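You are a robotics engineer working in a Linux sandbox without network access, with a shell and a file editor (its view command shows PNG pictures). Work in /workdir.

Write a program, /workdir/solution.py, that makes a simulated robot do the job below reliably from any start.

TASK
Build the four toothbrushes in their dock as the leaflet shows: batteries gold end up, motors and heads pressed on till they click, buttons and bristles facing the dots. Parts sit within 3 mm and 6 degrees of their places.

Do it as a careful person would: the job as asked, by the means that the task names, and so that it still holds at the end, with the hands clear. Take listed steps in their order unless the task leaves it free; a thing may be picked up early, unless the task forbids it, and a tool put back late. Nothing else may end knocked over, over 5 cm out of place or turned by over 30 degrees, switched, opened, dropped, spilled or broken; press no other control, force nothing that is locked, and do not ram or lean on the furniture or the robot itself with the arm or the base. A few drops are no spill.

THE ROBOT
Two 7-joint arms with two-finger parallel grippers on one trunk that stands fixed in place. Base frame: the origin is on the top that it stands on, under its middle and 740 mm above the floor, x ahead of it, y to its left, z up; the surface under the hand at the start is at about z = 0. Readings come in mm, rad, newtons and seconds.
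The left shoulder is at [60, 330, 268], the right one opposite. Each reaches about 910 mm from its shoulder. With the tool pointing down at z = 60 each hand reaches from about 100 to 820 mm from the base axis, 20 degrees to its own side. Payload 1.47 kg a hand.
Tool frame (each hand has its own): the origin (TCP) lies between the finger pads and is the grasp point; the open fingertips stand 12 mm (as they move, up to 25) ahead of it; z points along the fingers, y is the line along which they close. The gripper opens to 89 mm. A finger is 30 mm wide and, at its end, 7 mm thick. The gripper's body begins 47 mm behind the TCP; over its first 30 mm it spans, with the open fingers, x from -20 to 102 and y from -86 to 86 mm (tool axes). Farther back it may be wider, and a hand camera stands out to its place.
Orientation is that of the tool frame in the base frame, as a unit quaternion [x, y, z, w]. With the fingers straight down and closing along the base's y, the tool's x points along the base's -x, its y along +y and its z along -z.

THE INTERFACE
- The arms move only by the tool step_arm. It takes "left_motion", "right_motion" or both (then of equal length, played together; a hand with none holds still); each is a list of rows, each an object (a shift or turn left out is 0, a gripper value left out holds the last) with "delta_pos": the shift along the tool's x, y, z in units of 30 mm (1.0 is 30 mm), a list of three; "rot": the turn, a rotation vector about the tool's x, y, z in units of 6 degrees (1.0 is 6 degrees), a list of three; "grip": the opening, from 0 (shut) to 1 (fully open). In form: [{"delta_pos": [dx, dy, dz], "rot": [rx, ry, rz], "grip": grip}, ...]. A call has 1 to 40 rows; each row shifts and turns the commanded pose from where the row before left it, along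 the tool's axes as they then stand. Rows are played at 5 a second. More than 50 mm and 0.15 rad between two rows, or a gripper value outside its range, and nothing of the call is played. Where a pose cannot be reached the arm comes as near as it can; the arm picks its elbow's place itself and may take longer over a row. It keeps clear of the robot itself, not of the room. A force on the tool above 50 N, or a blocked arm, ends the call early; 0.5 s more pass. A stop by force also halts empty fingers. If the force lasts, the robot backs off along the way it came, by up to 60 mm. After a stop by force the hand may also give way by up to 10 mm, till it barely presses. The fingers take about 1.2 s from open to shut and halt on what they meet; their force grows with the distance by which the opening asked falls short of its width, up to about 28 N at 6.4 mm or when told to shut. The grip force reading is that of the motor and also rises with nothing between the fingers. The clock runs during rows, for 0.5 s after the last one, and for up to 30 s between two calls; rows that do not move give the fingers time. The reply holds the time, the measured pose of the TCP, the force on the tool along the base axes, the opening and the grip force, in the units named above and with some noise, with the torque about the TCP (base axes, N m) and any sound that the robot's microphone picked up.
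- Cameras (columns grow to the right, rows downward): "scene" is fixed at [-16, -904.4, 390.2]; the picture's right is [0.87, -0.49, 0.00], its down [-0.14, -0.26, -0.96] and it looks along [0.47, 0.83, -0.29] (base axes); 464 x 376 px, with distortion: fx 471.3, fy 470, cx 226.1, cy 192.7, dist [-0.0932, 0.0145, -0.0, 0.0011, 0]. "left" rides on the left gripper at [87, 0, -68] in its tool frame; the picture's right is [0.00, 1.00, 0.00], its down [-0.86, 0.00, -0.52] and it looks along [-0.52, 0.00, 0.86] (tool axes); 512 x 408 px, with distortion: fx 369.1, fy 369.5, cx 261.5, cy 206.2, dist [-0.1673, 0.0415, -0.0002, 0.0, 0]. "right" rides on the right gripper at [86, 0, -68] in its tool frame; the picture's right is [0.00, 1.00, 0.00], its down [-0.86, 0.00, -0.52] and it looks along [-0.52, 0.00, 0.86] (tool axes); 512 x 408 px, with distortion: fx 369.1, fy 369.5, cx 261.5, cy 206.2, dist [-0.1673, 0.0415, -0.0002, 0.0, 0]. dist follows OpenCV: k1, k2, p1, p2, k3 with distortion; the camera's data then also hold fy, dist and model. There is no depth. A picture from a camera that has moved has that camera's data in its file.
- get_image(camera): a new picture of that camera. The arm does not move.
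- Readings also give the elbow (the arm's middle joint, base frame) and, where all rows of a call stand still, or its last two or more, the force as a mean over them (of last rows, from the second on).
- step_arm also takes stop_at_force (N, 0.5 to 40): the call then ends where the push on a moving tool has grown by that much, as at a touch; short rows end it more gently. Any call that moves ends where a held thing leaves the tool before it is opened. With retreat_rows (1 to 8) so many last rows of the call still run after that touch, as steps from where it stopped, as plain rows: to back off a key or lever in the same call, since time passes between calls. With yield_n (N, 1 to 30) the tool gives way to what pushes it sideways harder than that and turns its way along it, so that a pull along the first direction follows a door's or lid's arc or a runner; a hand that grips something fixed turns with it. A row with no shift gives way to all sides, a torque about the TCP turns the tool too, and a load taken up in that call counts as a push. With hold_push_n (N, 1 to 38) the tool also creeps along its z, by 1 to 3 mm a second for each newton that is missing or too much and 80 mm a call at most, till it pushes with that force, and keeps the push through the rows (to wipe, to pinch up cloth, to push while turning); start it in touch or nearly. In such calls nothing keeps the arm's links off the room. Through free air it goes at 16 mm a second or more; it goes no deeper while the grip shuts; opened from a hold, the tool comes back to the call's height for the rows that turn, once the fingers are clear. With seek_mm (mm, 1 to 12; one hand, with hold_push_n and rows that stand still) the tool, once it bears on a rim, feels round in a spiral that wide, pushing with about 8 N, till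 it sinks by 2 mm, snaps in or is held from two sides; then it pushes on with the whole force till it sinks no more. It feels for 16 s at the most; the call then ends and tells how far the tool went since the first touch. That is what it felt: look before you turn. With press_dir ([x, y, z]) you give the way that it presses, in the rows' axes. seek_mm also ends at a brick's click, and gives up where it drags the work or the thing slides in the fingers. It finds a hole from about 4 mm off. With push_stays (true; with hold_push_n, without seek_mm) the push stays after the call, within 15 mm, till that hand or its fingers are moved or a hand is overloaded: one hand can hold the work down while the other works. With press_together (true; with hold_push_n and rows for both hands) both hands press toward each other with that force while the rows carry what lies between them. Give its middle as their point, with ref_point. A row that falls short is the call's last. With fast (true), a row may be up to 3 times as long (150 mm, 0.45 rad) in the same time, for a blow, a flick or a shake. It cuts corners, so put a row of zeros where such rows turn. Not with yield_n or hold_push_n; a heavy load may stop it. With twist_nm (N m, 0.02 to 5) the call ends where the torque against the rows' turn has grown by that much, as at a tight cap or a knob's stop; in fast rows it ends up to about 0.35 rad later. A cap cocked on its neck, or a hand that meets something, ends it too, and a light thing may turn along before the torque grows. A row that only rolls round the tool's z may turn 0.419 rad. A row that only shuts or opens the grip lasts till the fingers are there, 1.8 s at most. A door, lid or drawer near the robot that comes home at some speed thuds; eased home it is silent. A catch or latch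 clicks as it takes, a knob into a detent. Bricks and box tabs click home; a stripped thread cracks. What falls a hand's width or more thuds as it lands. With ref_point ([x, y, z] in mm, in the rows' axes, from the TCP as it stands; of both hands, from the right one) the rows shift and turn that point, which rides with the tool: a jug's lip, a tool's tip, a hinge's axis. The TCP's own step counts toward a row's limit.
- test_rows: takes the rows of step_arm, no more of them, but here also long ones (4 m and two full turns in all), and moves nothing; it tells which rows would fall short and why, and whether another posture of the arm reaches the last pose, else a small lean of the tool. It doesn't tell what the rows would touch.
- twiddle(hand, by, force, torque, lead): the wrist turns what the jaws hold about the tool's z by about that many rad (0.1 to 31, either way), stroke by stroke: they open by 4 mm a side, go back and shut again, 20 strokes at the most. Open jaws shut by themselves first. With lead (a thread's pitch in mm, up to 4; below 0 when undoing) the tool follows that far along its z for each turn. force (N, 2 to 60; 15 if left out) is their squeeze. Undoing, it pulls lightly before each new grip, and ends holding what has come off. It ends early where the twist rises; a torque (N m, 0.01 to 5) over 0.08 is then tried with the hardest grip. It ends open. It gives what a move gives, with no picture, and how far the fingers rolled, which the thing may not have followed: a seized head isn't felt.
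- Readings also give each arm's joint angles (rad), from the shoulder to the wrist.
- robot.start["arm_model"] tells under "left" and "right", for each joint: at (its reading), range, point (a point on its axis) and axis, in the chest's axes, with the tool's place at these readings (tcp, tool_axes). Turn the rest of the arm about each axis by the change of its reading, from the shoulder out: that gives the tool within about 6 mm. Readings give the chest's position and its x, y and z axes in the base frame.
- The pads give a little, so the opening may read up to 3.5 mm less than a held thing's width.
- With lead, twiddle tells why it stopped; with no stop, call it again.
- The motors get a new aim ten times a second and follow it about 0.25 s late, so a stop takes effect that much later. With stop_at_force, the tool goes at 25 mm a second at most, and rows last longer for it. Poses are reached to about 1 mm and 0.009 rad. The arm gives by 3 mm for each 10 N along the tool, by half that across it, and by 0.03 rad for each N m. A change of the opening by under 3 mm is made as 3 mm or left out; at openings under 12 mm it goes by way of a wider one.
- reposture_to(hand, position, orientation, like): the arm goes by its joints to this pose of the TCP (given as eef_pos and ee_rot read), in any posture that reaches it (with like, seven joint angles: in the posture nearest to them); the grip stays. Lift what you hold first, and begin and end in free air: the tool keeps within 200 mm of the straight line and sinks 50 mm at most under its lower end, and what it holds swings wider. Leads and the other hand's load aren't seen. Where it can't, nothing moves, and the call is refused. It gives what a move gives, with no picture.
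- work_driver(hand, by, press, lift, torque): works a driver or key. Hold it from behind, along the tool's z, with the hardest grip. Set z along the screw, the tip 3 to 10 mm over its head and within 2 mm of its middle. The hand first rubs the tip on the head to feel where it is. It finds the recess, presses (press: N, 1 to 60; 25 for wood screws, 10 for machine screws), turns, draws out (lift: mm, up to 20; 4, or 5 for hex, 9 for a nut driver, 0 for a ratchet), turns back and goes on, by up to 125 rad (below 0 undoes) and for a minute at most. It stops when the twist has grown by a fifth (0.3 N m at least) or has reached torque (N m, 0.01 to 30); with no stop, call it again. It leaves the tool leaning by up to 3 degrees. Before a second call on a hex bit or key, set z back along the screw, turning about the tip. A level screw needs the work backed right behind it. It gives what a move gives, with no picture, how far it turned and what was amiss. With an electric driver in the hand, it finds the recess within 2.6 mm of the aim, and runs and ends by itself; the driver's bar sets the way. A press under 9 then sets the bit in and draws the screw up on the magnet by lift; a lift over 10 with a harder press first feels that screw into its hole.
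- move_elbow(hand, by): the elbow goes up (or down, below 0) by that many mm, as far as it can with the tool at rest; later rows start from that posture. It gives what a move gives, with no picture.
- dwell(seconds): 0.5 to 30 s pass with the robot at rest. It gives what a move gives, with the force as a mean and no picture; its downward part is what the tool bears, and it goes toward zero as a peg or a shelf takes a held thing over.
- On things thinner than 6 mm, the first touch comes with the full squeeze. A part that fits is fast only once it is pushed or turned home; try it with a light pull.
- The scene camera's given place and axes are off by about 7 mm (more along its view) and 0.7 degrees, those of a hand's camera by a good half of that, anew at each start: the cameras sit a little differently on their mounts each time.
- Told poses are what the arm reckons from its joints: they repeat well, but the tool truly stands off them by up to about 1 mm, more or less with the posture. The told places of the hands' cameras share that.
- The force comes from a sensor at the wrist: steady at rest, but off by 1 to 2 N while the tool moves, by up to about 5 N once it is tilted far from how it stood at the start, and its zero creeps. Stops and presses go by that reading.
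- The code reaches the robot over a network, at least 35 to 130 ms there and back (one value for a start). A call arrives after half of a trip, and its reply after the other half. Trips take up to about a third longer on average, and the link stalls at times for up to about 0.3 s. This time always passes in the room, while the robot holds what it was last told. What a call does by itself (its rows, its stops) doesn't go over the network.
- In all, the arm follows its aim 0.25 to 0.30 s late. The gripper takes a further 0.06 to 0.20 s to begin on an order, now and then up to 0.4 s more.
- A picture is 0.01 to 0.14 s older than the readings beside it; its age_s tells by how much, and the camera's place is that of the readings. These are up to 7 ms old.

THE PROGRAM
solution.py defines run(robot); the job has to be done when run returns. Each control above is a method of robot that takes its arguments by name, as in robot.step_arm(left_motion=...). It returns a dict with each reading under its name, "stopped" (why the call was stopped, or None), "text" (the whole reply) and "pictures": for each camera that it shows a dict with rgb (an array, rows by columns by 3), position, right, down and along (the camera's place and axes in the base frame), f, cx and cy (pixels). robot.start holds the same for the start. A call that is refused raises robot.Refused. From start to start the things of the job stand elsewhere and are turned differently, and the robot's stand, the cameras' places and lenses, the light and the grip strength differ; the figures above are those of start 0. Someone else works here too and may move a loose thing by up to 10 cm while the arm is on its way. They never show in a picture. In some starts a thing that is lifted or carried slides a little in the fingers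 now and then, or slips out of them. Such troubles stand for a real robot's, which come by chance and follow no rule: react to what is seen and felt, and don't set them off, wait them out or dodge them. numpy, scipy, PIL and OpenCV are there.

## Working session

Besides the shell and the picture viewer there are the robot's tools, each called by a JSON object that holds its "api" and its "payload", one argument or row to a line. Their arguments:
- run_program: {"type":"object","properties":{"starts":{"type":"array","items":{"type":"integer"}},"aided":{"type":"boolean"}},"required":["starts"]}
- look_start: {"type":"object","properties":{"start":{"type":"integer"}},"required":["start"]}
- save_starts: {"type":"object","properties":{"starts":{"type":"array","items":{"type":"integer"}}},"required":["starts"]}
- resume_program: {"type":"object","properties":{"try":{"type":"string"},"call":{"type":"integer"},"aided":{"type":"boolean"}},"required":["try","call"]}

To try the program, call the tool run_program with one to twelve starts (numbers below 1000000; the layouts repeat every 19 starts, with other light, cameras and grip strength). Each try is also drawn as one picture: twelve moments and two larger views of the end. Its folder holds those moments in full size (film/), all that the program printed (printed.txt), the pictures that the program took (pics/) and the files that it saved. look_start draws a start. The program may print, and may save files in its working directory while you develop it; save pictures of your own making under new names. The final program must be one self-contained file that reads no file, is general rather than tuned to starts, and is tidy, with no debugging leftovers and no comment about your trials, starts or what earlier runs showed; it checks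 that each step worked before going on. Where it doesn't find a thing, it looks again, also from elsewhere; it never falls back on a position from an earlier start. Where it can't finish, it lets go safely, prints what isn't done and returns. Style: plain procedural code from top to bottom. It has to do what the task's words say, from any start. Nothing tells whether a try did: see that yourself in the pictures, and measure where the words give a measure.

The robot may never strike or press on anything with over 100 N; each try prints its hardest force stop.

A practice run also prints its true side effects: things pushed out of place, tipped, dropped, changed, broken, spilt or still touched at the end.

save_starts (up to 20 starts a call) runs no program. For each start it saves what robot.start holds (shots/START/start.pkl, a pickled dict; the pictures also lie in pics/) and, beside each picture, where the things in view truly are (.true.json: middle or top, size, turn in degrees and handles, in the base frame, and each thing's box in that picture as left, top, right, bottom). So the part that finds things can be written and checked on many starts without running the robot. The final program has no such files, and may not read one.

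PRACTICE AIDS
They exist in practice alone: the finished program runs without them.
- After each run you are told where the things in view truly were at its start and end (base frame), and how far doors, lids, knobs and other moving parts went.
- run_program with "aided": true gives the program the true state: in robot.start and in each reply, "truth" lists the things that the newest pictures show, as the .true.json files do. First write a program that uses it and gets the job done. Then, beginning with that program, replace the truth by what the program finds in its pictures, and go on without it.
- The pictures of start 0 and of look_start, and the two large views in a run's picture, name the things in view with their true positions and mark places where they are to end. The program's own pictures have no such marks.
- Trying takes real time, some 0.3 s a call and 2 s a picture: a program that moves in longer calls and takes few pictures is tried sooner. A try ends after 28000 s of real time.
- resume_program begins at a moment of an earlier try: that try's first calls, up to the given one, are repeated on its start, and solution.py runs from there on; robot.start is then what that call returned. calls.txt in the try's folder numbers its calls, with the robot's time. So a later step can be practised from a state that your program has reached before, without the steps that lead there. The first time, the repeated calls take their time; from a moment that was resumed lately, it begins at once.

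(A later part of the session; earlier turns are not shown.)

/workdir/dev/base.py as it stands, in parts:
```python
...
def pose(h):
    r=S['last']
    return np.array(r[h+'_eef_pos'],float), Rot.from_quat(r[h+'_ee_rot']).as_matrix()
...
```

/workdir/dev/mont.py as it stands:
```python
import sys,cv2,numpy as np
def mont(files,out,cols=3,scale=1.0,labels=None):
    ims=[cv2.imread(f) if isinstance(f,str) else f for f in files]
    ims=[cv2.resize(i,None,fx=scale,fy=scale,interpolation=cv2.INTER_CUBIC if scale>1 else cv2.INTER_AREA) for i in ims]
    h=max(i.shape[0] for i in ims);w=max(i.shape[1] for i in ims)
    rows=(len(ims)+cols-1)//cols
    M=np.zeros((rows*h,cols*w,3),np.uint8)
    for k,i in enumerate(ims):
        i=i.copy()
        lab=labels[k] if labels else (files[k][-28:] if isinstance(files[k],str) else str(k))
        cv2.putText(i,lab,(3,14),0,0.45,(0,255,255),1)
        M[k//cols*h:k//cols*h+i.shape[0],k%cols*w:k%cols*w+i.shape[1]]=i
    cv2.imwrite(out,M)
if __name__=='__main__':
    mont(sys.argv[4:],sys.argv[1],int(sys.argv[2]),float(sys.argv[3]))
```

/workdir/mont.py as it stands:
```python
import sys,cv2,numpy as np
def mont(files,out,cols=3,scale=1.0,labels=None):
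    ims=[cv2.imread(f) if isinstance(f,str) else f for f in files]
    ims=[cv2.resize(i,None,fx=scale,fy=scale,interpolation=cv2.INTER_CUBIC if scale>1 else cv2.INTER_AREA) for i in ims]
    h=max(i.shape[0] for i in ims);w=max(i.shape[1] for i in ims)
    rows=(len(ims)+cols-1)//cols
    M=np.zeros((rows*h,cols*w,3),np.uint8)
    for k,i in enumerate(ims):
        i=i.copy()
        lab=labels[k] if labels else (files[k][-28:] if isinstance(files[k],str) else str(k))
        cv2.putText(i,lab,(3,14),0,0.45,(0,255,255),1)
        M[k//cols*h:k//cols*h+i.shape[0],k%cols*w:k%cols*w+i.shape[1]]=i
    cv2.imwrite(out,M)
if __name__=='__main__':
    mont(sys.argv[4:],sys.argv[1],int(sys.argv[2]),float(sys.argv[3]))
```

```bash
cd /workdir/src && cat > 10_head.py <<'E'
"""Builds four toothbrushes in their dock, in the order of the leaflet.

Lengths are in mm and angles in degrees, in the base frame unless a name says otherwise.
A pose is a point p and a rotation matrix R. A part's p is the middle of its lower end,
its z axis runs to its upper end, and its x axis points to the button or the bristles.
"""
import itertools
from collections import namedtuple

import cv2
import numpy as np
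from scipy.optimize import least_squares, linear_sum_assignment
from scipy.spatial.transform import Rotation

# ---------------------------------------------------------------- the things

COLOURS = ('blue', 'pink', 'orange', 'teal')
RING_FOR = {'blue': 'yellow', 'pink': 'green', 'orange': 'purple', 'teal': 'red'}

# A part is a row of cylinders. 'ends' tells which of its end faces show, 'shift' moves one toward the front.
Band = namedtuple('Band', 'low high radius paint ends shift', defaults=(None, (False, False), 0))
SHAPES = {
    'handle': [Band(0, 78, 12.5, 'own', (True, True))],
    'battery': [Band(0, 34.5, 7, 'black', (True, False)), Band(34.5, 48.5, 7, 'gold', (False, True))],
    'motor': [Band(0, 37, 12.5, 'own', (True, False)), Band(37, 46, 12.5, 'white', (False, True)),
              Band(46, 56, 5.5, None, (False, True)), Band(56, 74, 1.7, None, (False, True))],
    'ring': [Band(0, 9, 10.3, 'own', (True, True))],
    'head': [Band(0, 10, 6.5, 'own', (True, False)), Band(10, 17.5, 6.5, 'white'), Band(17.5, 48, 4.7, 'white'),
             Band(48, 76, 4.5, None, (False, True)), Band(51, 74, 5.5, 'own', (True, True), 6.3)],
}
BODY = {'handle': 78, 'battery': 48.5, 'motor': 46, 'ring': 9, 'head': 76}  # the length that a part rests on

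# The dock's frame lies on its top, amid the holes; the dots are toward its -x.
HOLES = np.array([[0, 90., 0], [0, 30, 0], [0, -30, 0], [0, -90, 0]])
DOTS = HOLES - [34, 0, 0]
BOARD_TOP, DOCK_TOP = 12, 48
LEAFLET_WIDTH, LEAFLET_HEIGHT, LEAFLET_LEAN = 420, 265, 0.466
POSTS = (((60, 330), 64, 16), ((60, 330), 47, 600), ((60, -330), 64, 16), ((60, -330), 47, 600), ((0, 0), 55, 600))

# Hue (degrees), saturation and value of each paint in white light: where it begins, is full, is still full, ends.
ANY = (-9, -8, 8, 9)
PAINTS = {
    'blue': ((198, 207, 230, 240), (.22, .34, 2, 3), (.15, .22, 8, 9)),
    'teal': ((145, 158, 194, 203), (.18, .30, 2, 3), (.13, .20, 8, 9)),
    'green': ((62, 78, 140, 155), (.14, .24, 2, 3), (.13, .22, 8, 9)),
    'purple': ((236, 248, 292, 305), (.12, .22, 2, 3), (.15, .24, 8, 9)),
    'pink': ((-55, -42, 0, 10), (.09, .17, .42, .55), (.28, .38, 8, 9)),
    'red': ((-20, -9, 11, 17), (.32, .45, 2, 3), (.17, .26, 8, 9)),
    'orange': ((8, 14, 25, 30), (.38, .52, 2, 3), (.18, .28, 8, 9)),
    'yellow': ((38, 44, 64, 76), (.28, .42, 2, 3), (.30, .45, 8, 9)),
    'gold': ((30, 35, 46, 62), (.30, .42, 2, 3), (.20, .30, 8, 9)),
    'wood': ((20, 26, 42, 52), (.13, .21, .50, .60), (.30, .45, 8, 9)),
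    'black': (None, ANY, (-9, -8, .22, .34)),
    'white': (None, (-9, -8, .15, .26), (.60, .76, 8, 9)),
}

S = {}  # what is known: the robot, its last readings, the cameras' corrections and the things
RANDOM = np.random.default_rng(0)
UP = np.array([0., 0, 1])
DOWN = np.diag([-1., 1, -1])


class Trouble(Exception):
    """A step did not work out."""


# ---------------------------------------------------------------- geometry

def unit(v):
    return v / np.maximum(np.linalg.norm(v, axis=-1, keepdims=True), 1e-9)


def turn(axis, radians):
    """Rotation matrices about one axis, for one angle or many."""
    k = np.cross(np.eye(3), unit(np.array(axis, float)))
    radians = np.asarray(radians, float)[..., None, None]
    return np.eye(3) + np.sin(radians) * k + (1 - np.cos(radians)) * (k @ k)


def about_y(degrees):
    return turn([0, 1, 0], np.radians(degrees))


def about_z(degrees):
    return turn(UP, np.radians(degrees))


def heading(v):
    return np.degrees(np.arctan2(v[..., 1], v[..., 0]))


def wrap(degrees):
    return (degrees + 180) % 360 - 180


def circle(n):
    return about_z(np.arange(n) * 360 / n)[:, :, 0]


def grid(*ranges):
    return np.stack(np.meshgrid(*ranges, indexing='ij'), -1).astype(float)


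def ground(X):
    """Height of what lies under these points: table, board or dock."""
    on_board = (np.abs((X - S['board'][0]) @ S['board'][1])[..., :2] < [157, 422]).all(-1)
    on_dock = (np.abs((X - S['dock'][0]) @ S['dock'][1] + [8, 0, 0])[..., :2] < [42, 125]).all(-1)
    return np.where(on_dock, DOCK_TOP, on_board * BOARD_TOP)


def middle(part):
    return part['p'] + part['R'][:, 2] * BODY[part['kind']] / 2


def tilt_of(part):
    return np.degrees(np.arccos(np.clip(part['R'][2, 2], -1, 1)))


def name(part):
    return f"{part['colour']} {part['kind']}"


def climb(score, x, spread, rounds, brood=20):
    """Improves each row of x by random steps that shrink; gives the rows and their scores."""
    rows = np.arange(len(x))
    for k in range(rounds):
        steps = RANDOM.normal(size=(len(x), brood, x.shape[1])) * (np.arange(brood) > 0)[:, None]
        trial = x[:, None] + steps * spread[:, None] * 0.75 ** k
        scores = score(trial.reshape(-1, x.shape[1])).reshape(len(x), brood)
        x = trial[rows, scores.argmax(1)]
    return x, scores.max(1)


E
cat > 20_pictures.py <<'E'
# ---------------------------------------------------------------- pictures

def fingertip(opening):
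    """How far the fingertips stand ahead of the TCP."""
    return 55 * np.sqrt(1 - ((opening - 17.9) / 110) ** 2) - 30


def make_view(picture, hand, tool, opening):
    view = {'hand': hand, 'tool': tool, 'opening': opening, 'paints': {}, 'dist': np.array(picture['dist'], float),
            'lens': (picture['f'], picture['fy'], picture['cx'], picture['cy']),
            'told_p': np.array(picture['position'], float),
            'told_R': Rotation.from_matrix(np.stack([picture[k] for k in ('right', 'down', 'along')], 1)).as_matrix(),
            'rgb': cv2.GaussianBlur(picture['rgb'].astype(np.float32) / 255, (0, 0), 0.6)}
    view['lab'] = cv2.cvtColor(view['rgb'], cv2.COLOR_RGB2Lab)
    return mount(view, S['mount'][hand])


def mount(view, correction):
    """Puts the camera where it truly sits: a shift (mm) and a turn (0.01 rad) in its own axes."""
    view['p'] = view['told_p'] + view['told_R'] @ correction[:3]
    view['R'] = view['told_R'] @ Rotation.from_rotvec(correction[3:] / 100).as_matrix()
    return view


def project(view, X):
    P = (X - view['p']) @ view['R']
    depth = np.maximum(P[..., 2], 1e-3)
    x, y = np.clip(P[..., 0] / depth, -1.5, 1.5), np.clip(P[..., 1] / depth, -1.5, 1.5)
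    k1, k2, p1, p2 = view['dist'][:4]
    fx, fy, cx, cy = view['lens']
    r2 = x * x + y * y
    gain = 1 + r2 * (k1 + k2 * r2)
    return np.stack([fx * (x * gain + 2 * p1 * x * y + p2 * (r2 + 2 * x * x)) + cx,
                     fy * (y * gain + p1 * (r2 + 2 * y * y) + 2 * p2 * x * y) + cy], -1)


def on_level(view, pixels, z):
    """Where the rays through these pixels meet a level plane."""
    fx, fy, cx, cy = view['lens']
    lens = np.array([[fx, 0, cx], [0, fy, cy], [0, 0, 1]])
    xy = cv2.undistortPointsIter(pixels[:, None], lens, view['dist'], None, None, (cv2.TERM_CRITERIA_COUNT, 20, 0))
    rays = np.c_[xy[:, 0], np.ones(len(xy))] @ view['R'].T
    return view['p'] + rays * ((z - view['p'][2]) / rays[:, 2:])


def sample(image, pixels):
    """The image at these pixels, zero outside it."""
    flat = pixels.reshape(-1, pixels.shape[-2], 2).astype(np.float32)
    return cv2.remap(image, flat, None, cv2.INTER_LINEAR).reshape(pixels.shape[:-1] + image.shape[2:])


def paint_map(view, paint):
    """How much each pixel looks like that paint, from 0 to 1."""
    if paint not in view['paints']:
        hsv = cv2.cvtColor(view['rgb'] / S['white'][view['hand']], cv2.COLOR_RGB2HSV)
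        hsv[..., 0] = (hsv[..., 0] + 58) % 360 - 58
        factors = [np.interp(hsv[..., i], span, (0, 1, 1, 0)) for i, span in enumerate(PAINTS[paint]) if span]
        view['paints'][paint] = np.prod(factors, 0).astype(np.float32)
    return view['paints'][paint]


def blank(image, view, X, rim):
    """Blanks the convex outline of these points, and a rim of so many pixels."""
    if ((X - view['p']) @ view['R'][:, 2]).min() > 5:
        hull = cv2.convexHull(project(view, X).round().astype(np.int32))
        cv2.fillConvexPoly(image, hull, 0)
        if rim:
            cv2.polylines(image, [hull], True, 0, 2 * rim)


def band_points(part, band):
    ends = grid([band.shift], [0], [band.low, band.high]).reshape(2, 1, 3)
    return (ends + band.radius * circle(16)).reshape(-1, 3) @ part['R'].T + part['p']


def open_to_view(view, known=(), fingers=True):
    """1 where a picture shows neither the fingers nor one of the known parts, else 0."""
    image = np.ones(view['rgb'].shape[:2], np.float32)
    p, R = view['tool']
    half, tip = view['opening'] / 2, fingertip(view['opening'])
    for side in (-1, 1) if fingers else ():
        for box in (((-15, 15), (half, half + 7), (tip, tip - 42)), ((-9, 9), (half, half + 13), (tip - 10, tip - 42)),
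                    ((-15, 15), (half, half + 20), (tip - 38, -50))):
            blank(image, view, (grid(*box).reshape(-1, 3) * [1, side, 1]) @ R.T + p, 4)
    for part in known:
        for band in SHAPES[part['kind']]:
            blank(image, view, band_points(part, band), 1)
    return image


def from_above(views, images, masks, X):
    """Mean of the views' images at a grid of points; places that few views show count for less."""
    total, count = 0, 0.5
    for view, image, mask in zip(views, images, masks):
        pixels = project(view, X)
        total, count = total + sample(image * mask, pixels), count + sample(mask, pixels)
    return total / count


def find_edges(view, X, across, reach):
    """The strongest edge near each point, sought along 'across': its pixel, the search direction, its strength."""
    pixels = project(view, X)
    normal = unit(project(view, X + 0.1 * across) - pixels)
    steps = np.arange(-reach - 1.5, reach + 1.51, 0.5)
    line = pixels[:, None] + steps[:, None] * normal[:, None]
    profile = sum(sample(view['lab'], line + k * (normal[:, None, ::-1] * [1, -1])) for k in (-1, 0, 1)) / 3
    slope = np.linalg.norm(profile[:, 4:] - profile[:, :-4], axis=2)
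    before, here, after, steps = slope[:, :-2], slope[:, 1:-1], slope[:, 2:], steps[3:-3]
    peak = (here >= before) & (here >= after)
    best = (np.arange(len(X)), np.argmax(peak * here * np.exp(-0.7 * (steps / reach) ** 2), 1))
    bend = np.maximum(2 * here[best] - before[best] - after[best], 1e-6)
    offset = steps[best[1]] + 0.25 * np.clip((after[best] - before[best]) / bend, -1, 1)
    height, width = view['lab'].shape[:2]
    inside = ((line > 1) & (line < [width - 2, height - 2])).all((1, 2))
    return pixels + offset[:, None] * normal, normal, here[best] * peak.any(1) * inside


# ---------------------------------------------------------------- the dock and the cameras

def match_dock(view, centre, span, yaws, heights, mm):
    """Best match of the dock's top in one picture: its score and the dock's pose."""
    template = np.zeros((104, 270), np.float32)
    template[10:94, 10:260] = 1
    for hole in HOLES:
        cv2.circle(template, (int(hole[1]) + 135, 60), 13, 0, -1)
        cv2.circle(template, (int(hole[1]) + 135, 26), 8, 0.6, -1)
    template = cv2.resize(template, None, fx=1 / mm, fy=1 / mm, interpolation=cv2.INTER_AREA)
    plan = grid(np.arange(-60 - span, 44 + span, mm), np.arange(-135 - span, 135 + span, mm), [0])[:, :, 0]
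    plan[..., :2] += (mm - 1) / 2
    light = np.ascontiguousarray(view['lab'][..., 0])
    best = (-1, None)
    for R, dz in itertools.product(about_z(yaws), heights):
        pixels = project(view, plan @ R.T + centre + dz * UP).astype(np.float32)
        flat = cv2.remap(light, pixels, None, cv2.INTER_LINEAR, borderMode=cv2.BORDER_REPLICATE)
        _, score, _, (column, row) = cv2.minMaxLoc(cv2.matchTemplate(flat, template, cv2.TM_CCOEFF_NORMED))
        if score > best[0]:
            best = (score, (centre + R @ [row * mm - span, column * mm - span, dz], R))
    return best


def dock_marks(view, dock, mask):
    """The holes and dots that a picture shows whole: their places on the dock and their pixels."""
    ring = circle(32)
    design = np.c_[ring[:, :2], np.ones(len(ring))]
    marks, pixels = [], []
    for mark, nominal in [(hole, 13.3) for hole in HOLES] + [(dot, 8.0) for dot in DOTS]:
        centre, radius = dock[0] + dock[1] @ mark, nominal
        for reach in (6, 3, 2):
            edge, _, strength = find_edges(view, centre + radius * ring, ring, reach)
            radial = ((on_level(view, edge, centre[2]) - centre) * ring).sum(1) - radius
            usable = weight = (strength > 4) * (sample(mask, edge) > 0.9) * 1.0
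            for scale in (2, 1, 0.5, 0.3):
                x = np.linalg.lstsq(design * weight[:, None], radial * weight, rcond=None)[0]
                weight = usable / np.sqrt(1 + ((radial - design @ x) / scale) ** 4)
            centre, radius = centre + [x[0], x[1], 0], radius + x[2]
        if (weight > 0.7).mean() > 0.8 and abs(radius - nominal) < 1.5:
            marks.append(mark)
            pixels.append(project(view, centre))
    return np.array(marks), np.array(pixels)


def calibrate(hand, views):
    """Finds how this hand's camera sits on its mount, and the dock's pose, from pictures of the dock."""
    centre, R = S['dock']
    seen = []
    for view in views:
        score, dock = match_dock(view, centre, 36, heading(R[:, 0]) + np.arange(-3, 4, 3), range(-16, 17, 4), 1)
        marks, pixels = dock_marks(view, dock, open_to_view(view))
        if score > 0.6 and len(marks) >= 3:
            seen.append((view, marks, pixels))
    if len(seen) < 4:
        raise Trouble(f'the {hand} camera does not show the dock well enough')

    def misfit(x):
        errors = [project(mount(view, x[:6]), marks @ about_z(x[9]).T + x[6:9]) - pixels for view, marks, pixels in seen]
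        return np.concatenate([e.ravel() for e in errors] + [0.01 * x[:6]])

    x = least_squares(misfit, np.r_[np.zeros(6), centre, heading(R[:, 0])], loss='soft_l1', f_scale=0.5).x
    S['mount'][hand] = x[:6]
    S['dock'] = (np.array([x[6], x[7], DOCK_TOP]), about_z(x[9]))
    for view in views:
        mount(view, x[:6])


def balance(hand, views):
    """Takes the camera's exposure and colour cast from the grey mat."""
    mat = grid(np.linspace(-140, 140, 20), np.linspace(-400, 400, 40), [0]).reshape(-1, 3)
    mat = mat @ S['board'][1].T + S['board'][0]
    mat = mat[ground(mat) == BOARD_TOP]
    greys = [sample(view['rgb'], project(view, mat))[sample(open_to_view(view), project(view, mat)) > 0.99]
             for view in views]
    S['white'][hand] = (np.median(np.concatenate(greys), 0) / [0.51, 0.525, 0.55]).astype(np.float32)


def read_dots(views):
    """The colour of the dot beside each hole."""
    dots = (DOTS[:, None] + 4 * circle(8)) @ S['dock'][1].T + S['dock'][0]
    masks = [open_to_view(view) for view in views]
    votes = [from_above(views, [paint_map(view, colour) for view in views], masks, dots).mean(1) for colour in COLOURS]
    return [COLOURS[i] for i in linear_sum_assignment(-np.array(votes).T)[1]]


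E
cat > 30_find.py <<'E'
# ---------------------------------------------------------------- finding things

def outline(band, p, R, eye, count=6):
    """Points round a band as seen from the eye, for many poses: places, outward directions, lengths in view."""
    axis, foot = R[:, None, :, 2], (p + R[:, :, 0] * band.shift)[:, None]
    along = ((eye - foot) * axis).sum(2, keepdims=True)
    near = eye - foot - along * axis + 1e-6
    graze = np.arccos(np.minimum(band.radius / np.linalg.norm(near, axis=2, keepdims=True), 0.95))
    near = unit(near)
    beside = np.cross(axis, near)
    share = (np.arange(count)[:, None] + 0.5) / count
    points, tangents, outward = [], [], []
    for side in (-1, 1):
        radial = np.cos(graze) * near + side * np.sin(graze) * beside + 0 * share
        points.append(foot + band.radius * radial + (band.low + share * (band.high - band.low)) * axis)
        tangents.append(axis * (band.high - band.low) + 0 * share)
        outward.append(radial)
    for side, height, shows in zip((-1, 1), (band.low, band.high), band.ends):
        facing = side * (along - height) > 0
        angle = np.where(facing & shows, np.pi + (2 * share - 1) * (np.pi - graze), (2 * share - 1) * graze)
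        radial = np.cos(angle) * near + np.sin(angle) * beside
        points.append(foot + band.radius * radial + height * axis)
        tangents.append(np.cross(axis, radial) * np.pi * band.radius)
        outward.append(np.where(facing & (not shows), -radial, radial) + side * axis)
    points, tangents, outward = (np.concatenate(a, 1) for a in (points, tangents, outward))
    normal = np.cross(tangents, unit(points - eye))
    sign = np.sign((normal * outward).sum(2, keepdims=True))
    return points, unit(normal) * sign, np.linalg.norm(normal, axis=2)


def likeness(kind, colour, p, R, views, masks, soft=2.0):
    """How well the part's paints lie inside its outline and not outside, for many poses; 1 is perfect."""
    total, count = np.zeros(len(p)), np.full(len(p), 0.5)
    for view, mask in zip(views, masks):
        rows = np.flatnonzero(sample(view['lab'], project(view, p + R[:, :, 2] * BODY[kind] / 2)[:, None]).any((1, 2)))
        gain, seen, whole = 0, 0, 0
        for band in SHAPES[kind] if len(rows) else ():
            if band.paint:
                image = paint_map(view, colour if band.paint == 'own' else band.paint)
                points, normal, length = outline(band, p[rows], R[rows], view['p'], 5)
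                inner = project(view, points - normal * min(soft, 0.5 * band.radius, 2 if kind == 'ring' else soft))
                outer = project(view, points + normal * soft)
                length = length * (0.4 if band.paint == 'white' else 1)
                weight = length * sample(mask, inner)
                gain += (weight * (sample(image, inner) - sample(image, outer) * sample(mask, outer))).sum(1)
                seen, whole = seen + weight.sum(1), whole + length.sum(1)
        if len(rows):
            total[rows] += gain / whole
            count[rows] += seen / whole
    return total / count


def resting(kind, x):
    """Poses of a part on the ground, from rows of: x and y of its middle, heading, tilt and roll."""
    R = about_z(x[:, 2]) @ about_y(x[:, 3]) @ about_z(x[:, 4])
    centre = x[:, :3] * [1, 1, 0]
    rise = np.abs(R[:, 2, 2])
    centre[:, 2] = ground(centre) + rise * BODY[kind] / 2 + np.sqrt(1 - rise ** 2) * SHAPES[kind][0].radius
    return centre - R[:, :, 2] * BODY[kind] / 2, R


def plan_grid(centre, half_size, z, mm):
    return grid(np.arange(-half_size[0], half_size[0], mm) + centre[0],
                np.arange(-half_size[1], half_size[1], mm) + centre[1], [z])[:, :, 0]


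def may_hold_part(X):
    """False for points inside the robot's posts, the leaflet or the towel."""
    ok = np.ones(X.shape[:-1], bool)
    for post, radius, _ in POSTS:
        ok &= np.linalg.norm(X[..., :2] - post, axis=-1) > radius
    local = (X - S['leaflet'][0]) @ S['leaflet'][1]
    ok &= (local[..., 0] < LEAFLET_LEAN * local[..., 2]) | (np.abs(local[..., 1]) > LEAFLET_WIDTH / 2)
    for outline_xy in S['cloths']:
        cover = np.zeros((400, 800), np.float32)
        cv2.fillPoly(cover, [(outline_xy[:, ::-1] / 2.5 + [400, 50]).astype(np.int32)], 1)
        ok &= sample(cover, X[..., 1::-1] / 2.5 + [400, 50]) < 0.5
    return ok


def search(kind, colour, views, known, centre, half_size):
    """The likeliest pose of such a part in a region of the table, leaving out the known parts."""
    masks = [open_to_view(view, known) for view in views]
    for view, mask in zip(views, masks):
        for dot in DOTS:
            blank(mask, view, (dot + 9 * circle(12)) @ S['dock'][1].T + S['dock'][0], 1)
    band = SHAPES[kind][-1 if kind == 'head' else 0]
    images = [paint_map(view, colour if band.paint == 'own' else band.paint) for view in views]
    height = (band.low + band.high) / 2
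    starts = []
    for rise, tilts in ((height, [0]), (band.radius, [90]), (0.7 * (height + band.radius), [30, 55]),
                        (BODY[kind] - height, [180] if kind in ('battery', 'motor') else [])):
        if not tilts:
            continue
        X = plan_grid(centre, half_size, rise, 3)
        X[..., 2] += ground(X)
        paint = cv2.GaussianBlur(from_above(views, images, masks, X), (0, 0), band.radius / 5) * may_hold_part(X)
        peaks = np.argwhere((paint == cv2.dilate(paint, np.ones((5, 5)))) & (paint > 0.05))
        for peak in sorted(peaks, key=lambda at: -paint[tuple(at)])[:8]:
            for tilt in tilts:
                for yaw in range(0, 360, 20) if 0 < tilt < 180 or kind == 'head' else [0]:
                    for roll in (0, 90, 180, 270) if kind == 'head' and tilt else [0]:
                        R = about_z(yaw) @ about_y(tilt) @ about_z(roll)
                        x, y, _ = X[tuple(peak)] - R @ [band.shift, 0, height - BODY[kind] / 2]
                        starts.append([x, y, yaw, tilt, roll])
    if not starts:
        return {'kind': kind, 'colour': colour, 'score': 0}

    def score(x, soft):
        p, R = resting(kind, x)
        leaning = x[:, 3] % 90 != 0
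        return likeness(kind, colour, p, R, views, masks, soft) * (1 - 0.12 * leaning) * may_hold_part(p[:, None])[:, 0]

    x = np.array(starts)
    scores = score(x, 5)
    way = np.where(x[:, 3] % 90 == 0, x[:, 3], 45)
    x = np.concatenate([x[way == w][np.argsort(-scores[way == w])[:5]] for w in np.unique(way)])
    for soft, step, keep in ((4, 1, 5), (2, 0.4, 1)):
        spread = step * np.array([[5, 5, 12 * (kind == 'head' or tilt % 180 != 0), 10 * (tilt % 90 != 0), 0]
                                  for tilt in x[:, 3]])
        x, scores = climb(lambda rows: score(rows, soft), x, spread, 6)
        x, scores = x[np.argsort(-scores)[:keep]], np.sort(scores)[::-1]
    p, R = resting(kind, x)
    return {'kind': kind, 'colour': colour, 'p': p[0], 'R': R[0], 'score': scores[0]}


def fit_edges(bands, p, R, views, masks, axes, give, reaches=(6, 3, 2)):
    """Moves a pose till the bands' outlines lie on the pictures' edges.

    'give' tells how far it may be off: mm along the columns of 'axes' and degrees about them, at the bands' middle.
    Gives the pose and the share of the outline that found its edge."""
    pivot = p + R[:, 2] * (bands[0].low + bands[-1].high) / 2
    give = np.array(give, float) * np.repeat([1, np.pi / 180], 3)
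    x, agreed = np.zeros(6), 0

    def moved(x):
        spin = Rotation.from_rotvec(axes @ (x * give)[3:]).as_matrix()
        return pivot + spin @ (p - pivot) + axes @ (x * give)[:3], spin @ R

    for reach in reaches:
        p_now, R_now = moved(x)
        edges = []
        for view, mask in zip(views, masks):
            lines = [outline(band, p_now[None], R_now[None], view['p'], 16) for band in bands]
            points, normal, length = (np.concatenate([line[i][0] for line in lines]) for i in range(3))
            pixels, across, strength = find_edges(view, points, normal, reach)
            shown = np.sqrt(np.minimum(length / 30, 2)) * (sample(mask, project(view, points)) > 0.9)
            edges.append((view, (points - p_now) @ R_now, pixels, across, shown, np.clip(strength / 8 - 0.3, 0, 1)))
        shown, clear = (np.concatenate([edge[i] for edge in edges]) for i in (4, 5))

        def errors(x):
            p_try, R_try = moved(x)
            return np.concatenate([((project(view, local @ R_try.T + p_try) - pixels) * across).sum(1)
                                   for view, local, pixels, across, _, _ in edges])

        for scale in reach * np.array([1, 0.5, 0.3, 0.25]):
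            error = errors(x)
            slope = np.stack([errors(x + 0.01 * step) - error for step in np.eye(6)], 1) / 0.01
            weight = shown * clear / (1 + (error / scale) ** 2) / 1.5
            x += np.linalg.lstsq(np.r_[slope * weight[:, None], np.eye(6)], -np.r_[error * weight, x], rcond=None)[0]
        agreed = (shown ** 2 * clear * (np.abs(errors(x)) < 1)).sum() / max((shown ** 2).sum(), 1e-6)
    return *moved(x), agreed


def find_leaflet(views):
    """The middle of the leaflet's foot and the way it leans, from where it hides the wooden table."""
    masks = [open_to_view(view) for view in views]
    woods = [paint_map(view, 'wood') for view in views]
    half = LEAFLET_WIDTH / 2
    foot = grid([0], np.linspace(-half + 8, half - 8, 30), [0]).reshape(-1, 3)
    sides = np.array([[LEAFLET_LEAN * z, side * half, z] for side in (-1, 1) for z in range(4, 60, 6)])
    outward = np.r_[np.tile([-1, 0, 0], (len(foot), 1)), np.sign(sides) * [0, 1, 0]]

    def score(x, soft):
        frames = about_z(x[:, 2]).transpose(0, 2, 1)
        outer, inner = ((np.r_[foot, sides] + k * soft * outward) @ frames + x[:, None] * [1, 1, 0] for k in (1, -1))
        return (from_above(views, woods, masks, outer) - from_above(views, woods, masks, inner)).mean(1)

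    centre, R = S['board']
    x = grid(np.arange(165, 260, 6), np.arange(-120, 121, 12), np.arange(-12, 13, 3)).reshape(-1, 3)
    x = np.c_[((x * [1, 1, 0]) @ R.T + centre)[:, :2], x[:, 2] + heading(R[:, 0])]
    x = x[np.argsort(-score(x, 8))[:6]]
    x, scores = climb(lambda rows: score(rows, 3), x, np.tile([4, 10, 1.5], (len(x), 1)), 10, 40)
    best = x[scores.argmax()]
    return best * [1, 1, 0], about_z(best[2])


def find_cloths(views):
    """Outlines of the patches of a part's colour that are too large for a part."""
    X = plan_grid(S['board'][0], (420, 660), 15, 3)
    masks = [open_to_view(view) for view in views]
    cloths = []
    for colour in COLOURS:
        patch = (from_above(views, [paint_map(view, colour) for view in views], masks, X) > 0.35).astype(np.uint8)
        patch = cv2.morphologyEx(patch, cv2.MORPH_CLOSE, np.ones((2, 2)))
        patch = cv2.morphologyEx(patch, cv2.MORPH_OPEN, cv2.getStructuringElement(cv2.MORPH_ELLIPSE, (15, 15)))
        for contour in cv2.findContours(patch, cv2.RETR_EXTERNAL, cv2.CHAIN_APPROX_SIMPLE)[0]:
            cloths.append(X[contour[:, 0, 1], contour[:, 0, 0], :2])
    return cloths


E
cat > ../dev/h1.py <<'E'
import glob,sys,pickle,time
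for f in sorted(glob.glob('/workdir/src/[1-8]*.py')):exec(compile(open(f).read(),f,'exec'))
np.set_printoptions(precision=2,suppress=True,linewidth=170)
sys.path.insert(0,'/workdir/dev')
from mont import mont
TR=pickle.load(open('/workdir/dev/truth.pkl','rb'))
def dockof(s):
    hd=[t for t in TR[s%19] if t['name']=='pink brush head'][0]['centre'];return np.array([hd[0]-30,hd[1]+190,48.])
def load(f):
    d=pickle.load(open(f,'rb'));l=d['last'];h=d['hand']
    v=make_view(d['pic'],h,(np.array(l[h+'_eef_pos']),Rotation.from_quat(l[h+'_ee_rot']).as_matrix()),l[h+'_opening']);v['f']=f;v['truth']=d.get('truth')
    return v
def bgr(v): return (v['rgb'][:,:,::-1]*255).astype(np.uint8).copy()
def draw(im,v,part,col=(0,255,0),k=1):
    for b in SHAPES[part['kind']]:
        pts=outline(b,part['p'][None],part['R'][None],v['p'],12)[0][0]
        for u in project(v,pts):cv2.circle(im,(int((u[0]+.5)*k),int((u[1]+.5)*k)),0 if k==1 else 1,col,-1)
def setup(s):
    FIX=pickle.load(open('/workdir/dev/fix.pkl','rb'))
    S.update(mount=FIX[s],white={},dock=(dockof(s),np.eye(3)),board=(dockof(s)+[32,0,-36],np.eye(3)),cloths=[])
    V=[load(f) for f in sorted(glob.glob(f'/workdir/runs/00[78]_start{s}/*_[ds]*.pkl'))]
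    for h in('left','right'):balance(h,[v for v in V if v['hand']==h])
    return V
E
cat > ../dev/f1.py <<'E'
exec(open('/workdir/dev/h1.py').read())
for s in map(int,sys.argv[1:]):
    t0=time.time();A=setup(s);V=[v for v in A if 'survey' in v['f']]
    S['leaflet']=find_leaflet(V);S['cloths']=find_cloths(V)
    print(s,read_dots(A)==list(COLOURS),'leaflet',S['leaflet'][0]-dockof(s)*[1,1,0],'%.1f'%heading(S['leaflet'][1][:,0]),len(S['cloths']),'%.1fs'%(time.time()-t0),end=' | ')
    known=[];bad=[]
    for kind,cols in(('handle',COLOURS),('motor',COLOURS),('head',COLOURS),('ring',RING_FOR.values()),('battery',['gold']*4)):
        for c in cols:
            q=search(kind,c,V,known,S['board'][0],(400,620))
            if q['score']==0:print('--',end=' ');bad.append(name(q));continue
            known.append(q);print('%d'%(q['score']*100),end=' ')
            L=SHAPES[kind][-1].high if kind!='head' else 76
            ce=q['p']+q['R'][:,2]*L/2+(q['R'][:,0]*2 if kind=='head' else 0)
            T=[t for t in TR[s%19] if t['name'].endswith(kind) and (kind=='battery' or t['name'].startswith(c))]
            if T:
                t=min(T,key=lambda t:np.linalg.norm(t['centre']-ce));e=np.linalg.norm(t['centre']-ce);dt=abs(tilt_of(q)-t['tilt'])
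                if kind in('ring','handle'):dt=min(dt,abs(180-tilt_of(q)-t['tilt']))
                if e>3.5 or dt>8:bad.append(f"{name(q)} e{e:.0f} tilt {tilt_of(q):.0f}/{t['tilt']} sc {q['score']:.2f}")
        print('|',end=' ')
    print('%.0fs'%(time.time()-t0),bad,flush=True)
    pickle.dump((known,S['leaflet'],S['cloths']),open(f'/workdir/v/found{s}.pkl','wb'))
    ims=[]
    for v in V:
        im=bgr(v)
        for q in known:draw(im,v,q)
        ims.append(im)
    mont(ims,f'/workdir/v/s{s}.png',4,1)
E
cd .. && python3 dev/f1.py 19 29
```

```text
19 True leaflet [227.03  17.18   0.  ] 1.2 1 1.3s | 77 73 30 85 | 73 72 45 77 | 39 38 37 39 | 69 80 63 80 | 59 57 57 45 | 12s ['orange handle e370 tilt 90/0 sc 0.31', 'orange motor e381 tilt 180/90 sc 0.45', 'orange head e649 tilt 0/0 sc 0.38']
29 True leaflet [228.89   0.27   0.  ] 0.0 1 1.2s | 63 72 34 70 | 79 82 46 81 | 42 43 31 37 | 83 71 61 71 | 55 55 50 47 | 12s ['orange handle e451 tilt 90/0 sc 0.35', 'orange motor e432 tilt 180/90 sc 0.46', 'orange head e647 tilt 0/0 sc 0.32']
```

```bash
cd /workdir && python3 - <<'E'
exec(open('/workdir/dev/h1.py').read())
A=setup(29);V=[v for v in A if 'survey' in v['f']]
known,S['leaflet'],S['cloths']=pickle.load(open('v/found29.pkl','rb'))
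print([ (name(q),middle(q)) for q in known if q['colour']=='orange'],S['cloths'][0].min(0),S['cloths'][0].max(0))
ims=[]
for i in (5,7,9,11):
    v=V[i];im=bgr(v)
    for q in known:draw(im,v,q)
    ims+=[im,cv2.cvtColor((paint_map(v,'orange')*open_to_view(v)*200+open_to_view(v)*50).astype(np.uint8),cv2.COLOR_GRAY2BGR)]
mont(ims,'v/a.png',4,0.8)
E
```

```text
[('orange handle', array([ 398.76, -245.56,   24.5 ])), ('orange motor', array([287.97, 189.73,  35.  ])), ('orange head', array([292.56, 189.25,  50.  ]))] [492. 190.] [717. 394.]
```

View /workdir/v/a.png

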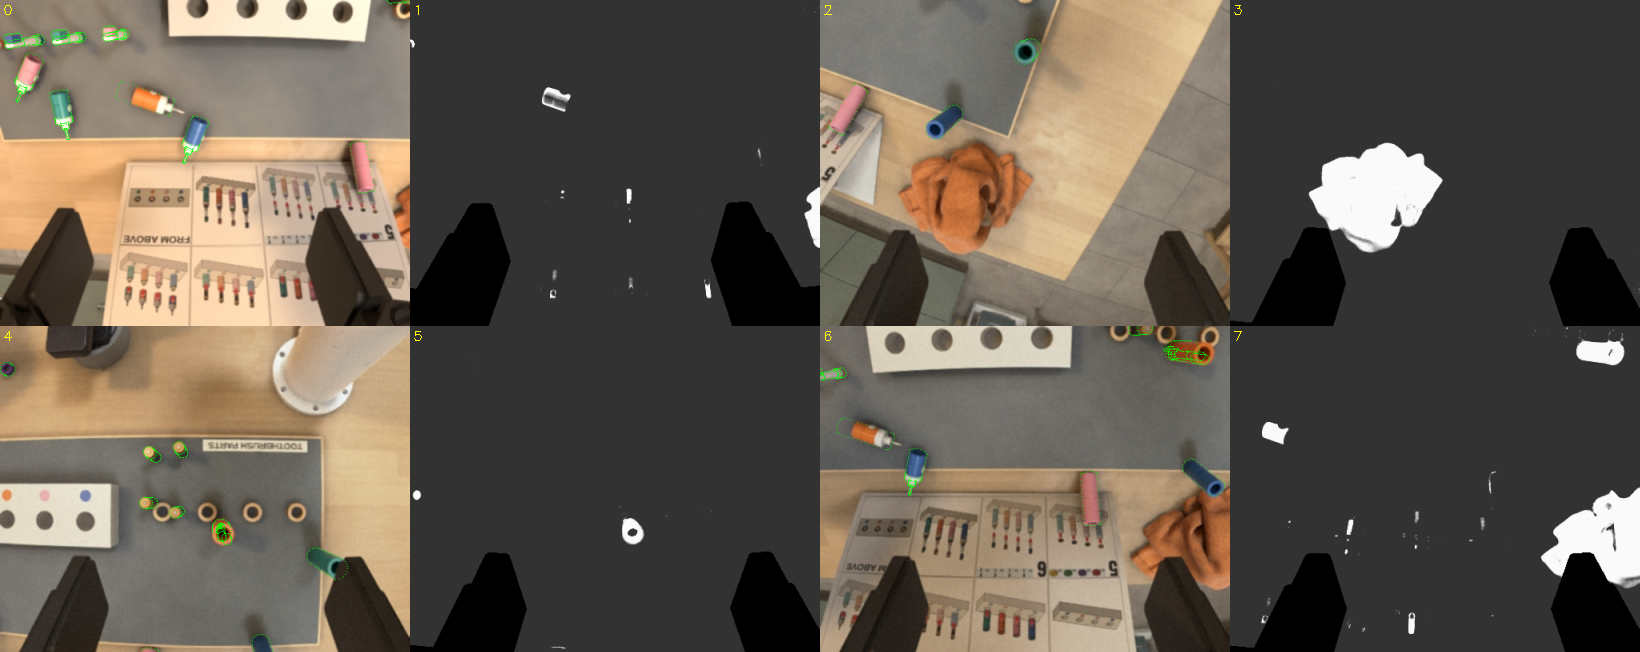

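```bash
cd /workdir && python3 - <<'E'
s=open('src/30_find.py').read()
s=s.replace("""        paint = cv2.GaussianBlur(from_above(views, images, masks, X), (0, 0), band.radius / 5) * may_hold_part(X)
        peaks = np.argwhere((paint == cv2.dilate(paint, np.ones((5, 5)))) & (paint > 0.05))
""","""        paint = from_above(views, images, masks, X)
        paint = cv2.GaussianBlur(paint, (0, 0), band.radius / 5) - cv2.GaussianBlur(paint, (0, 0), band.radius / 1.5)
        peaks = np.argwhere((paint == cv2.dilate(paint, np.ones((5, 5)))) & (paint > 0.03) & may_hold_part(X))
""")
open('src/30_find.py','w').write(s)
E
(python3 dev/f1.py 19 20 21 22 23 24 25 26 27 28 > v/o1.txt 2>&1 &  python3 dev/f1.py 29 30 31 32 33 34 35 36 37 > v/o2.txt 2>&1; wait); cat v/o1.txt v/o2.txt
```

```text
19 True leaflet [227.03  17.18   0.  ] 1.2 1 1.2s | 77 73 86 85 | 73 72 65 77 | 39 38 35 39 | 69 80 63 80 | 59 58 57 45 | 12s []
20 True leaflet [232.69   2.17  -0.  ] -0.1 1 1.2s | 87 69 70 79 | 72 80 76 62 | 42 41 37 39 | 79 74 81 71 | 53 49 37 18 | 12s ['pink handle e4 tilt 44/45 sc 0.70', 'purple ring e4 tilt 0/0 sc 0.82', 'gold battery e323 tilt 90/0 sc 0.18']
21 True leaflet [229.03  32.29  -0.  ] -0.0 1 1.1s | 85 85 88 89 | 69 66 75 54 | 42 39 34 40 | 80 84 79 64 | 56 53 49 44 | 12s []
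22 True leaflet [231.     3.49  -0.  ] -0.0 1 1.1s | 77 83 70 85 | 76 78 56 81 | 39 43 37 41 | 84 89 82 77 | 60 53 49 35 | 12s []
23 True leaflet [231.6    1.75  -0.  ] -0.3 1 1.0s | 88 78 82 67 | 69 59 68 70 | 41 36 33 34 | 82 86 63 76 | 48 42 34 32 | 12s ['pink motor e4 tilt 90/85 sc 0.59']
24 True leaflet [225.55   0.36   0.  ] 1.3 1 1.1s | 90 77 48 71 | 79 79 68 81 | 40 44 32 38 | 61 88 60 76 | 64 49 38 33 | 12s ['orange handle e20 tilt 90/90 sc 0.48', 'purple ring e1 tilt 90/43 sc 0.61']
25 True leaflet [230.58   0.62   0.  ] 0.1 1 1.1s | 87 80 65 59 | 82 53 42 62 | 40 34 27 39 | 83 88 65 54 | 59 53 39 15 | 12s ['orange motor e7 tilt 83/90 sc 0.42', 'purple ring e5 tilt 90/0 sc 0.66', 'gold battery e346 tilt 76/0 sc 0.16']
26 True leaflet [228.98  -3.25  -0.  ] -0.4 1 1.2s | 62 79 78 81 | 80 72 72 77 | 39 43 37 37 | 77 68 78 78 | 57 57 41 39 | 12s []
27 True leaflet [211.09  27.71  -0.  ] -1.0 1 1.1s | 71 81 65 73 | 78 76 68 81 | 45 45 36 40 | 83 84 61 61 | 59 55 15 31 | 12s ['purple ring e1 tilt 90/50 sc 0.62', 'gold battery e507 tilt 62/0 sc 0.15']
28 True leaflet [226.59 -15.75   0.  ] 1.7 1 1.0s | 86 82 76 78 | 71 74 70 73 | 46 46 35 38 | 86 80 83 72 | 53 53 53 39 | 12s []
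29 True leaflet [228.89   0.32   0.  ] 0.1 1 1.4s | 64 72 82 70 | 79 82 71 81 | 42 43 34 36 | 83 71 58 71 | 55 55 50 47 | 12s ['purple ring e5 tilt 90/0 sc 0.58']
30 True leaflet [230.24  28.81   0.  ] 0.2 1 1.1s | 88 79 79 85 | 74 80 76 70 | 45 45 35 36 | 88 82 75 71 | 65 59 40 36 | 12s []
31 True leaflet [214.48   0.86  -0.  ] -0.4 1 1.1s | 83 86 67 76 | 80 77 79 62 | 41 44 38 42 | 78 84 79 87 | 59 58 53 48 | 12s []
32 True leaflet [229.56   2.76   0.  ] 0.2 1 1.0s | 75 84 71 87 | 76 79 66 72 | 41 44 37 38 | 81 88 47 80 | 53 46 40 33 | 11s []
33 True leaflet [231.9  -21.63   0.  ] 0.0 1 1.0s | 84 76 50 88 | 63 78 73 62 | 37 43 35 34 | 78 86 63 77 | 60 57 38 33 | 12s ['purple ring e3 tilt 90/50 sc 0.64']
34 True leaflet [233.79  31.93   0.  ] 0.2 1 1.1s | 78 80 60 87 | 56 71 67 80 | 43 42 33 40 | 75 65 47 80 | 63 58 56 17 | 11s ['purple ring e6 tilt 90/0 sc 0.48', 'gold battery e307 tilt 90/0 sc 0.17']
35 True leaflet [225.96  29.42   0.  ] 1.9 1 1.1s | 86 81 45 89 | 51 77 75 55 | 41 43 34 37 | 62 79 68 88 | 59 51 32 29 | 12s ['yellow ring e1 tilt 77/90 sc 0.63']
36 True leaflet [213.54 -15.6    0.  ] 0.2 1 1.1s | 86 74 71 68 | 72 59 76 43 | 42 39 33 39 | 78 79 78 73 | 55 53 34 10 | 12s ['gold battery e165 tilt 90/90 sc 0.11']
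37 True leaflet [231.48   1.31   0.  ] 0.2 1 1.1s | 84 76 58 87 | 53 73 77 54 | 40 41 34 39 | 81 67 84 81 | 55 30 42 30 | 12s ['orange handle e4 tilt 86/90 sc 0.58', 'gold battery e17 tilt 90/90 sc 0.30']
```

```bash
cd /workdir && cat > dev/f2.py <<'E'
exec(open('/workdir/dev/h1.py').read())
ims=[]
for a in sys.argv[1:]:
    s,kind,col=a.split(':');s=int(s)
    A=setup(s);V=[v for v in A if 'survey' in v['f']]
    known,S['leaflet'],S['cloths']=pickle.load(open(f'/workdir/v/found{s}.pkl','rb'))
    T=[t for t in TR[s%19] if t['name'].endswith(kind) and (kind=='battery' or t['name'].startswith(col))]
    t=max(T,key=lambda t:min(np.linalg.norm(middle(q)-t['centre']) for q in known if q['kind']==kind));print(s,t)
    row=[]
    for v in V:
        u=project(v,np.array([t['centre']]))
        if sample(open_to_view(v),u)[0]>0.5 and len(row)<5:
            M=np.array([[3,0,120-3*u[0,0]],[0,3,120-3*u[0,1]]]);im=bgr(v);pm=paint_map(v,'black' if kind=='battery' else col)
            big=cv2.resize(im,None,fx=3,fy=3)
            for q in known:draw(big,v,q,k=3)
            a=cv2.warpAffine(big,M*[1/3,1/3,1],(240,240));b=cv2.warpAffine((pm*255).astype(np.uint8),M,(240,240))
            a[:80,:80]=cv2.resize(b,(80,80))[...,None];row.append(a)
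    ims+=row+[np.zeros((240,240,3),np.uint8)]*(5-len(row))
mont(ims,'/workdir/v/a.png',5,1)
E
python3 dev/f2.py 20:battery: 25:battery: 27:battery: 34:battery: 36:battery: 37:battery: 34:ring:purple
```

```text
20 {'name': 'toothbrush battery', 'centre': [311.0, 497.0, 25.0], 'size': [14.0, 14.0, 50.0], 'yaw': -165.0, 'tilt': 0, 'foot_top_z': [0.0, 50.0]}
25 {'name': 'toothbrush battery', 'centre': [178.0, 221.0, 7.0], 'size': [14.0, 14.0, 50.0], 'yaw': -91.0, 'tilt': 90, 'foot_top_z': [-3.0, 17.0]}
27 {'name': 'toothbrush battery', 'centre': [179.0, 185.0, 7.0], 'size': [14.0, 14.0, 50.0], 'yaw': 90.0, 'tilt': 90, 'foot_top_z': [-3.0, 17.0]}
34 {'name': 'toothbrush battery', 'centre': [175.0, 175.0, 7.0], 'size': [14.0, 14.0, 50.0], 'yaw': -91.0, 'tilt': 90, 'foot_top_z': [-1.0, 15.0]}
36 {'name': 'toothbrush battery', 'centre': [175.0, -97.0, 7.0], 'size': [14.0, 14.0, 50.0], 'yaw': 90.0, 'tilt': 90, 'foot_top_z': [-1.0, 15.0]}
37 {'name': 'toothbrush battery', 'centre': [128.0, 207.0, 7.0], 'size': [14.0, 14.0, 50.0], 'yaw': -89.0, 'tilt': 90, 'foot_top_z': [-1.0, 15.0]}
34 {'name': 'purple name ring', 'centre': [157.0, -145.0, 5.0], 'size': [19.0, 19.0, 9.0], 'yaw': -153.0, 'tilt': 0, 'foot_top_z': [0.0, 9.0]}
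```

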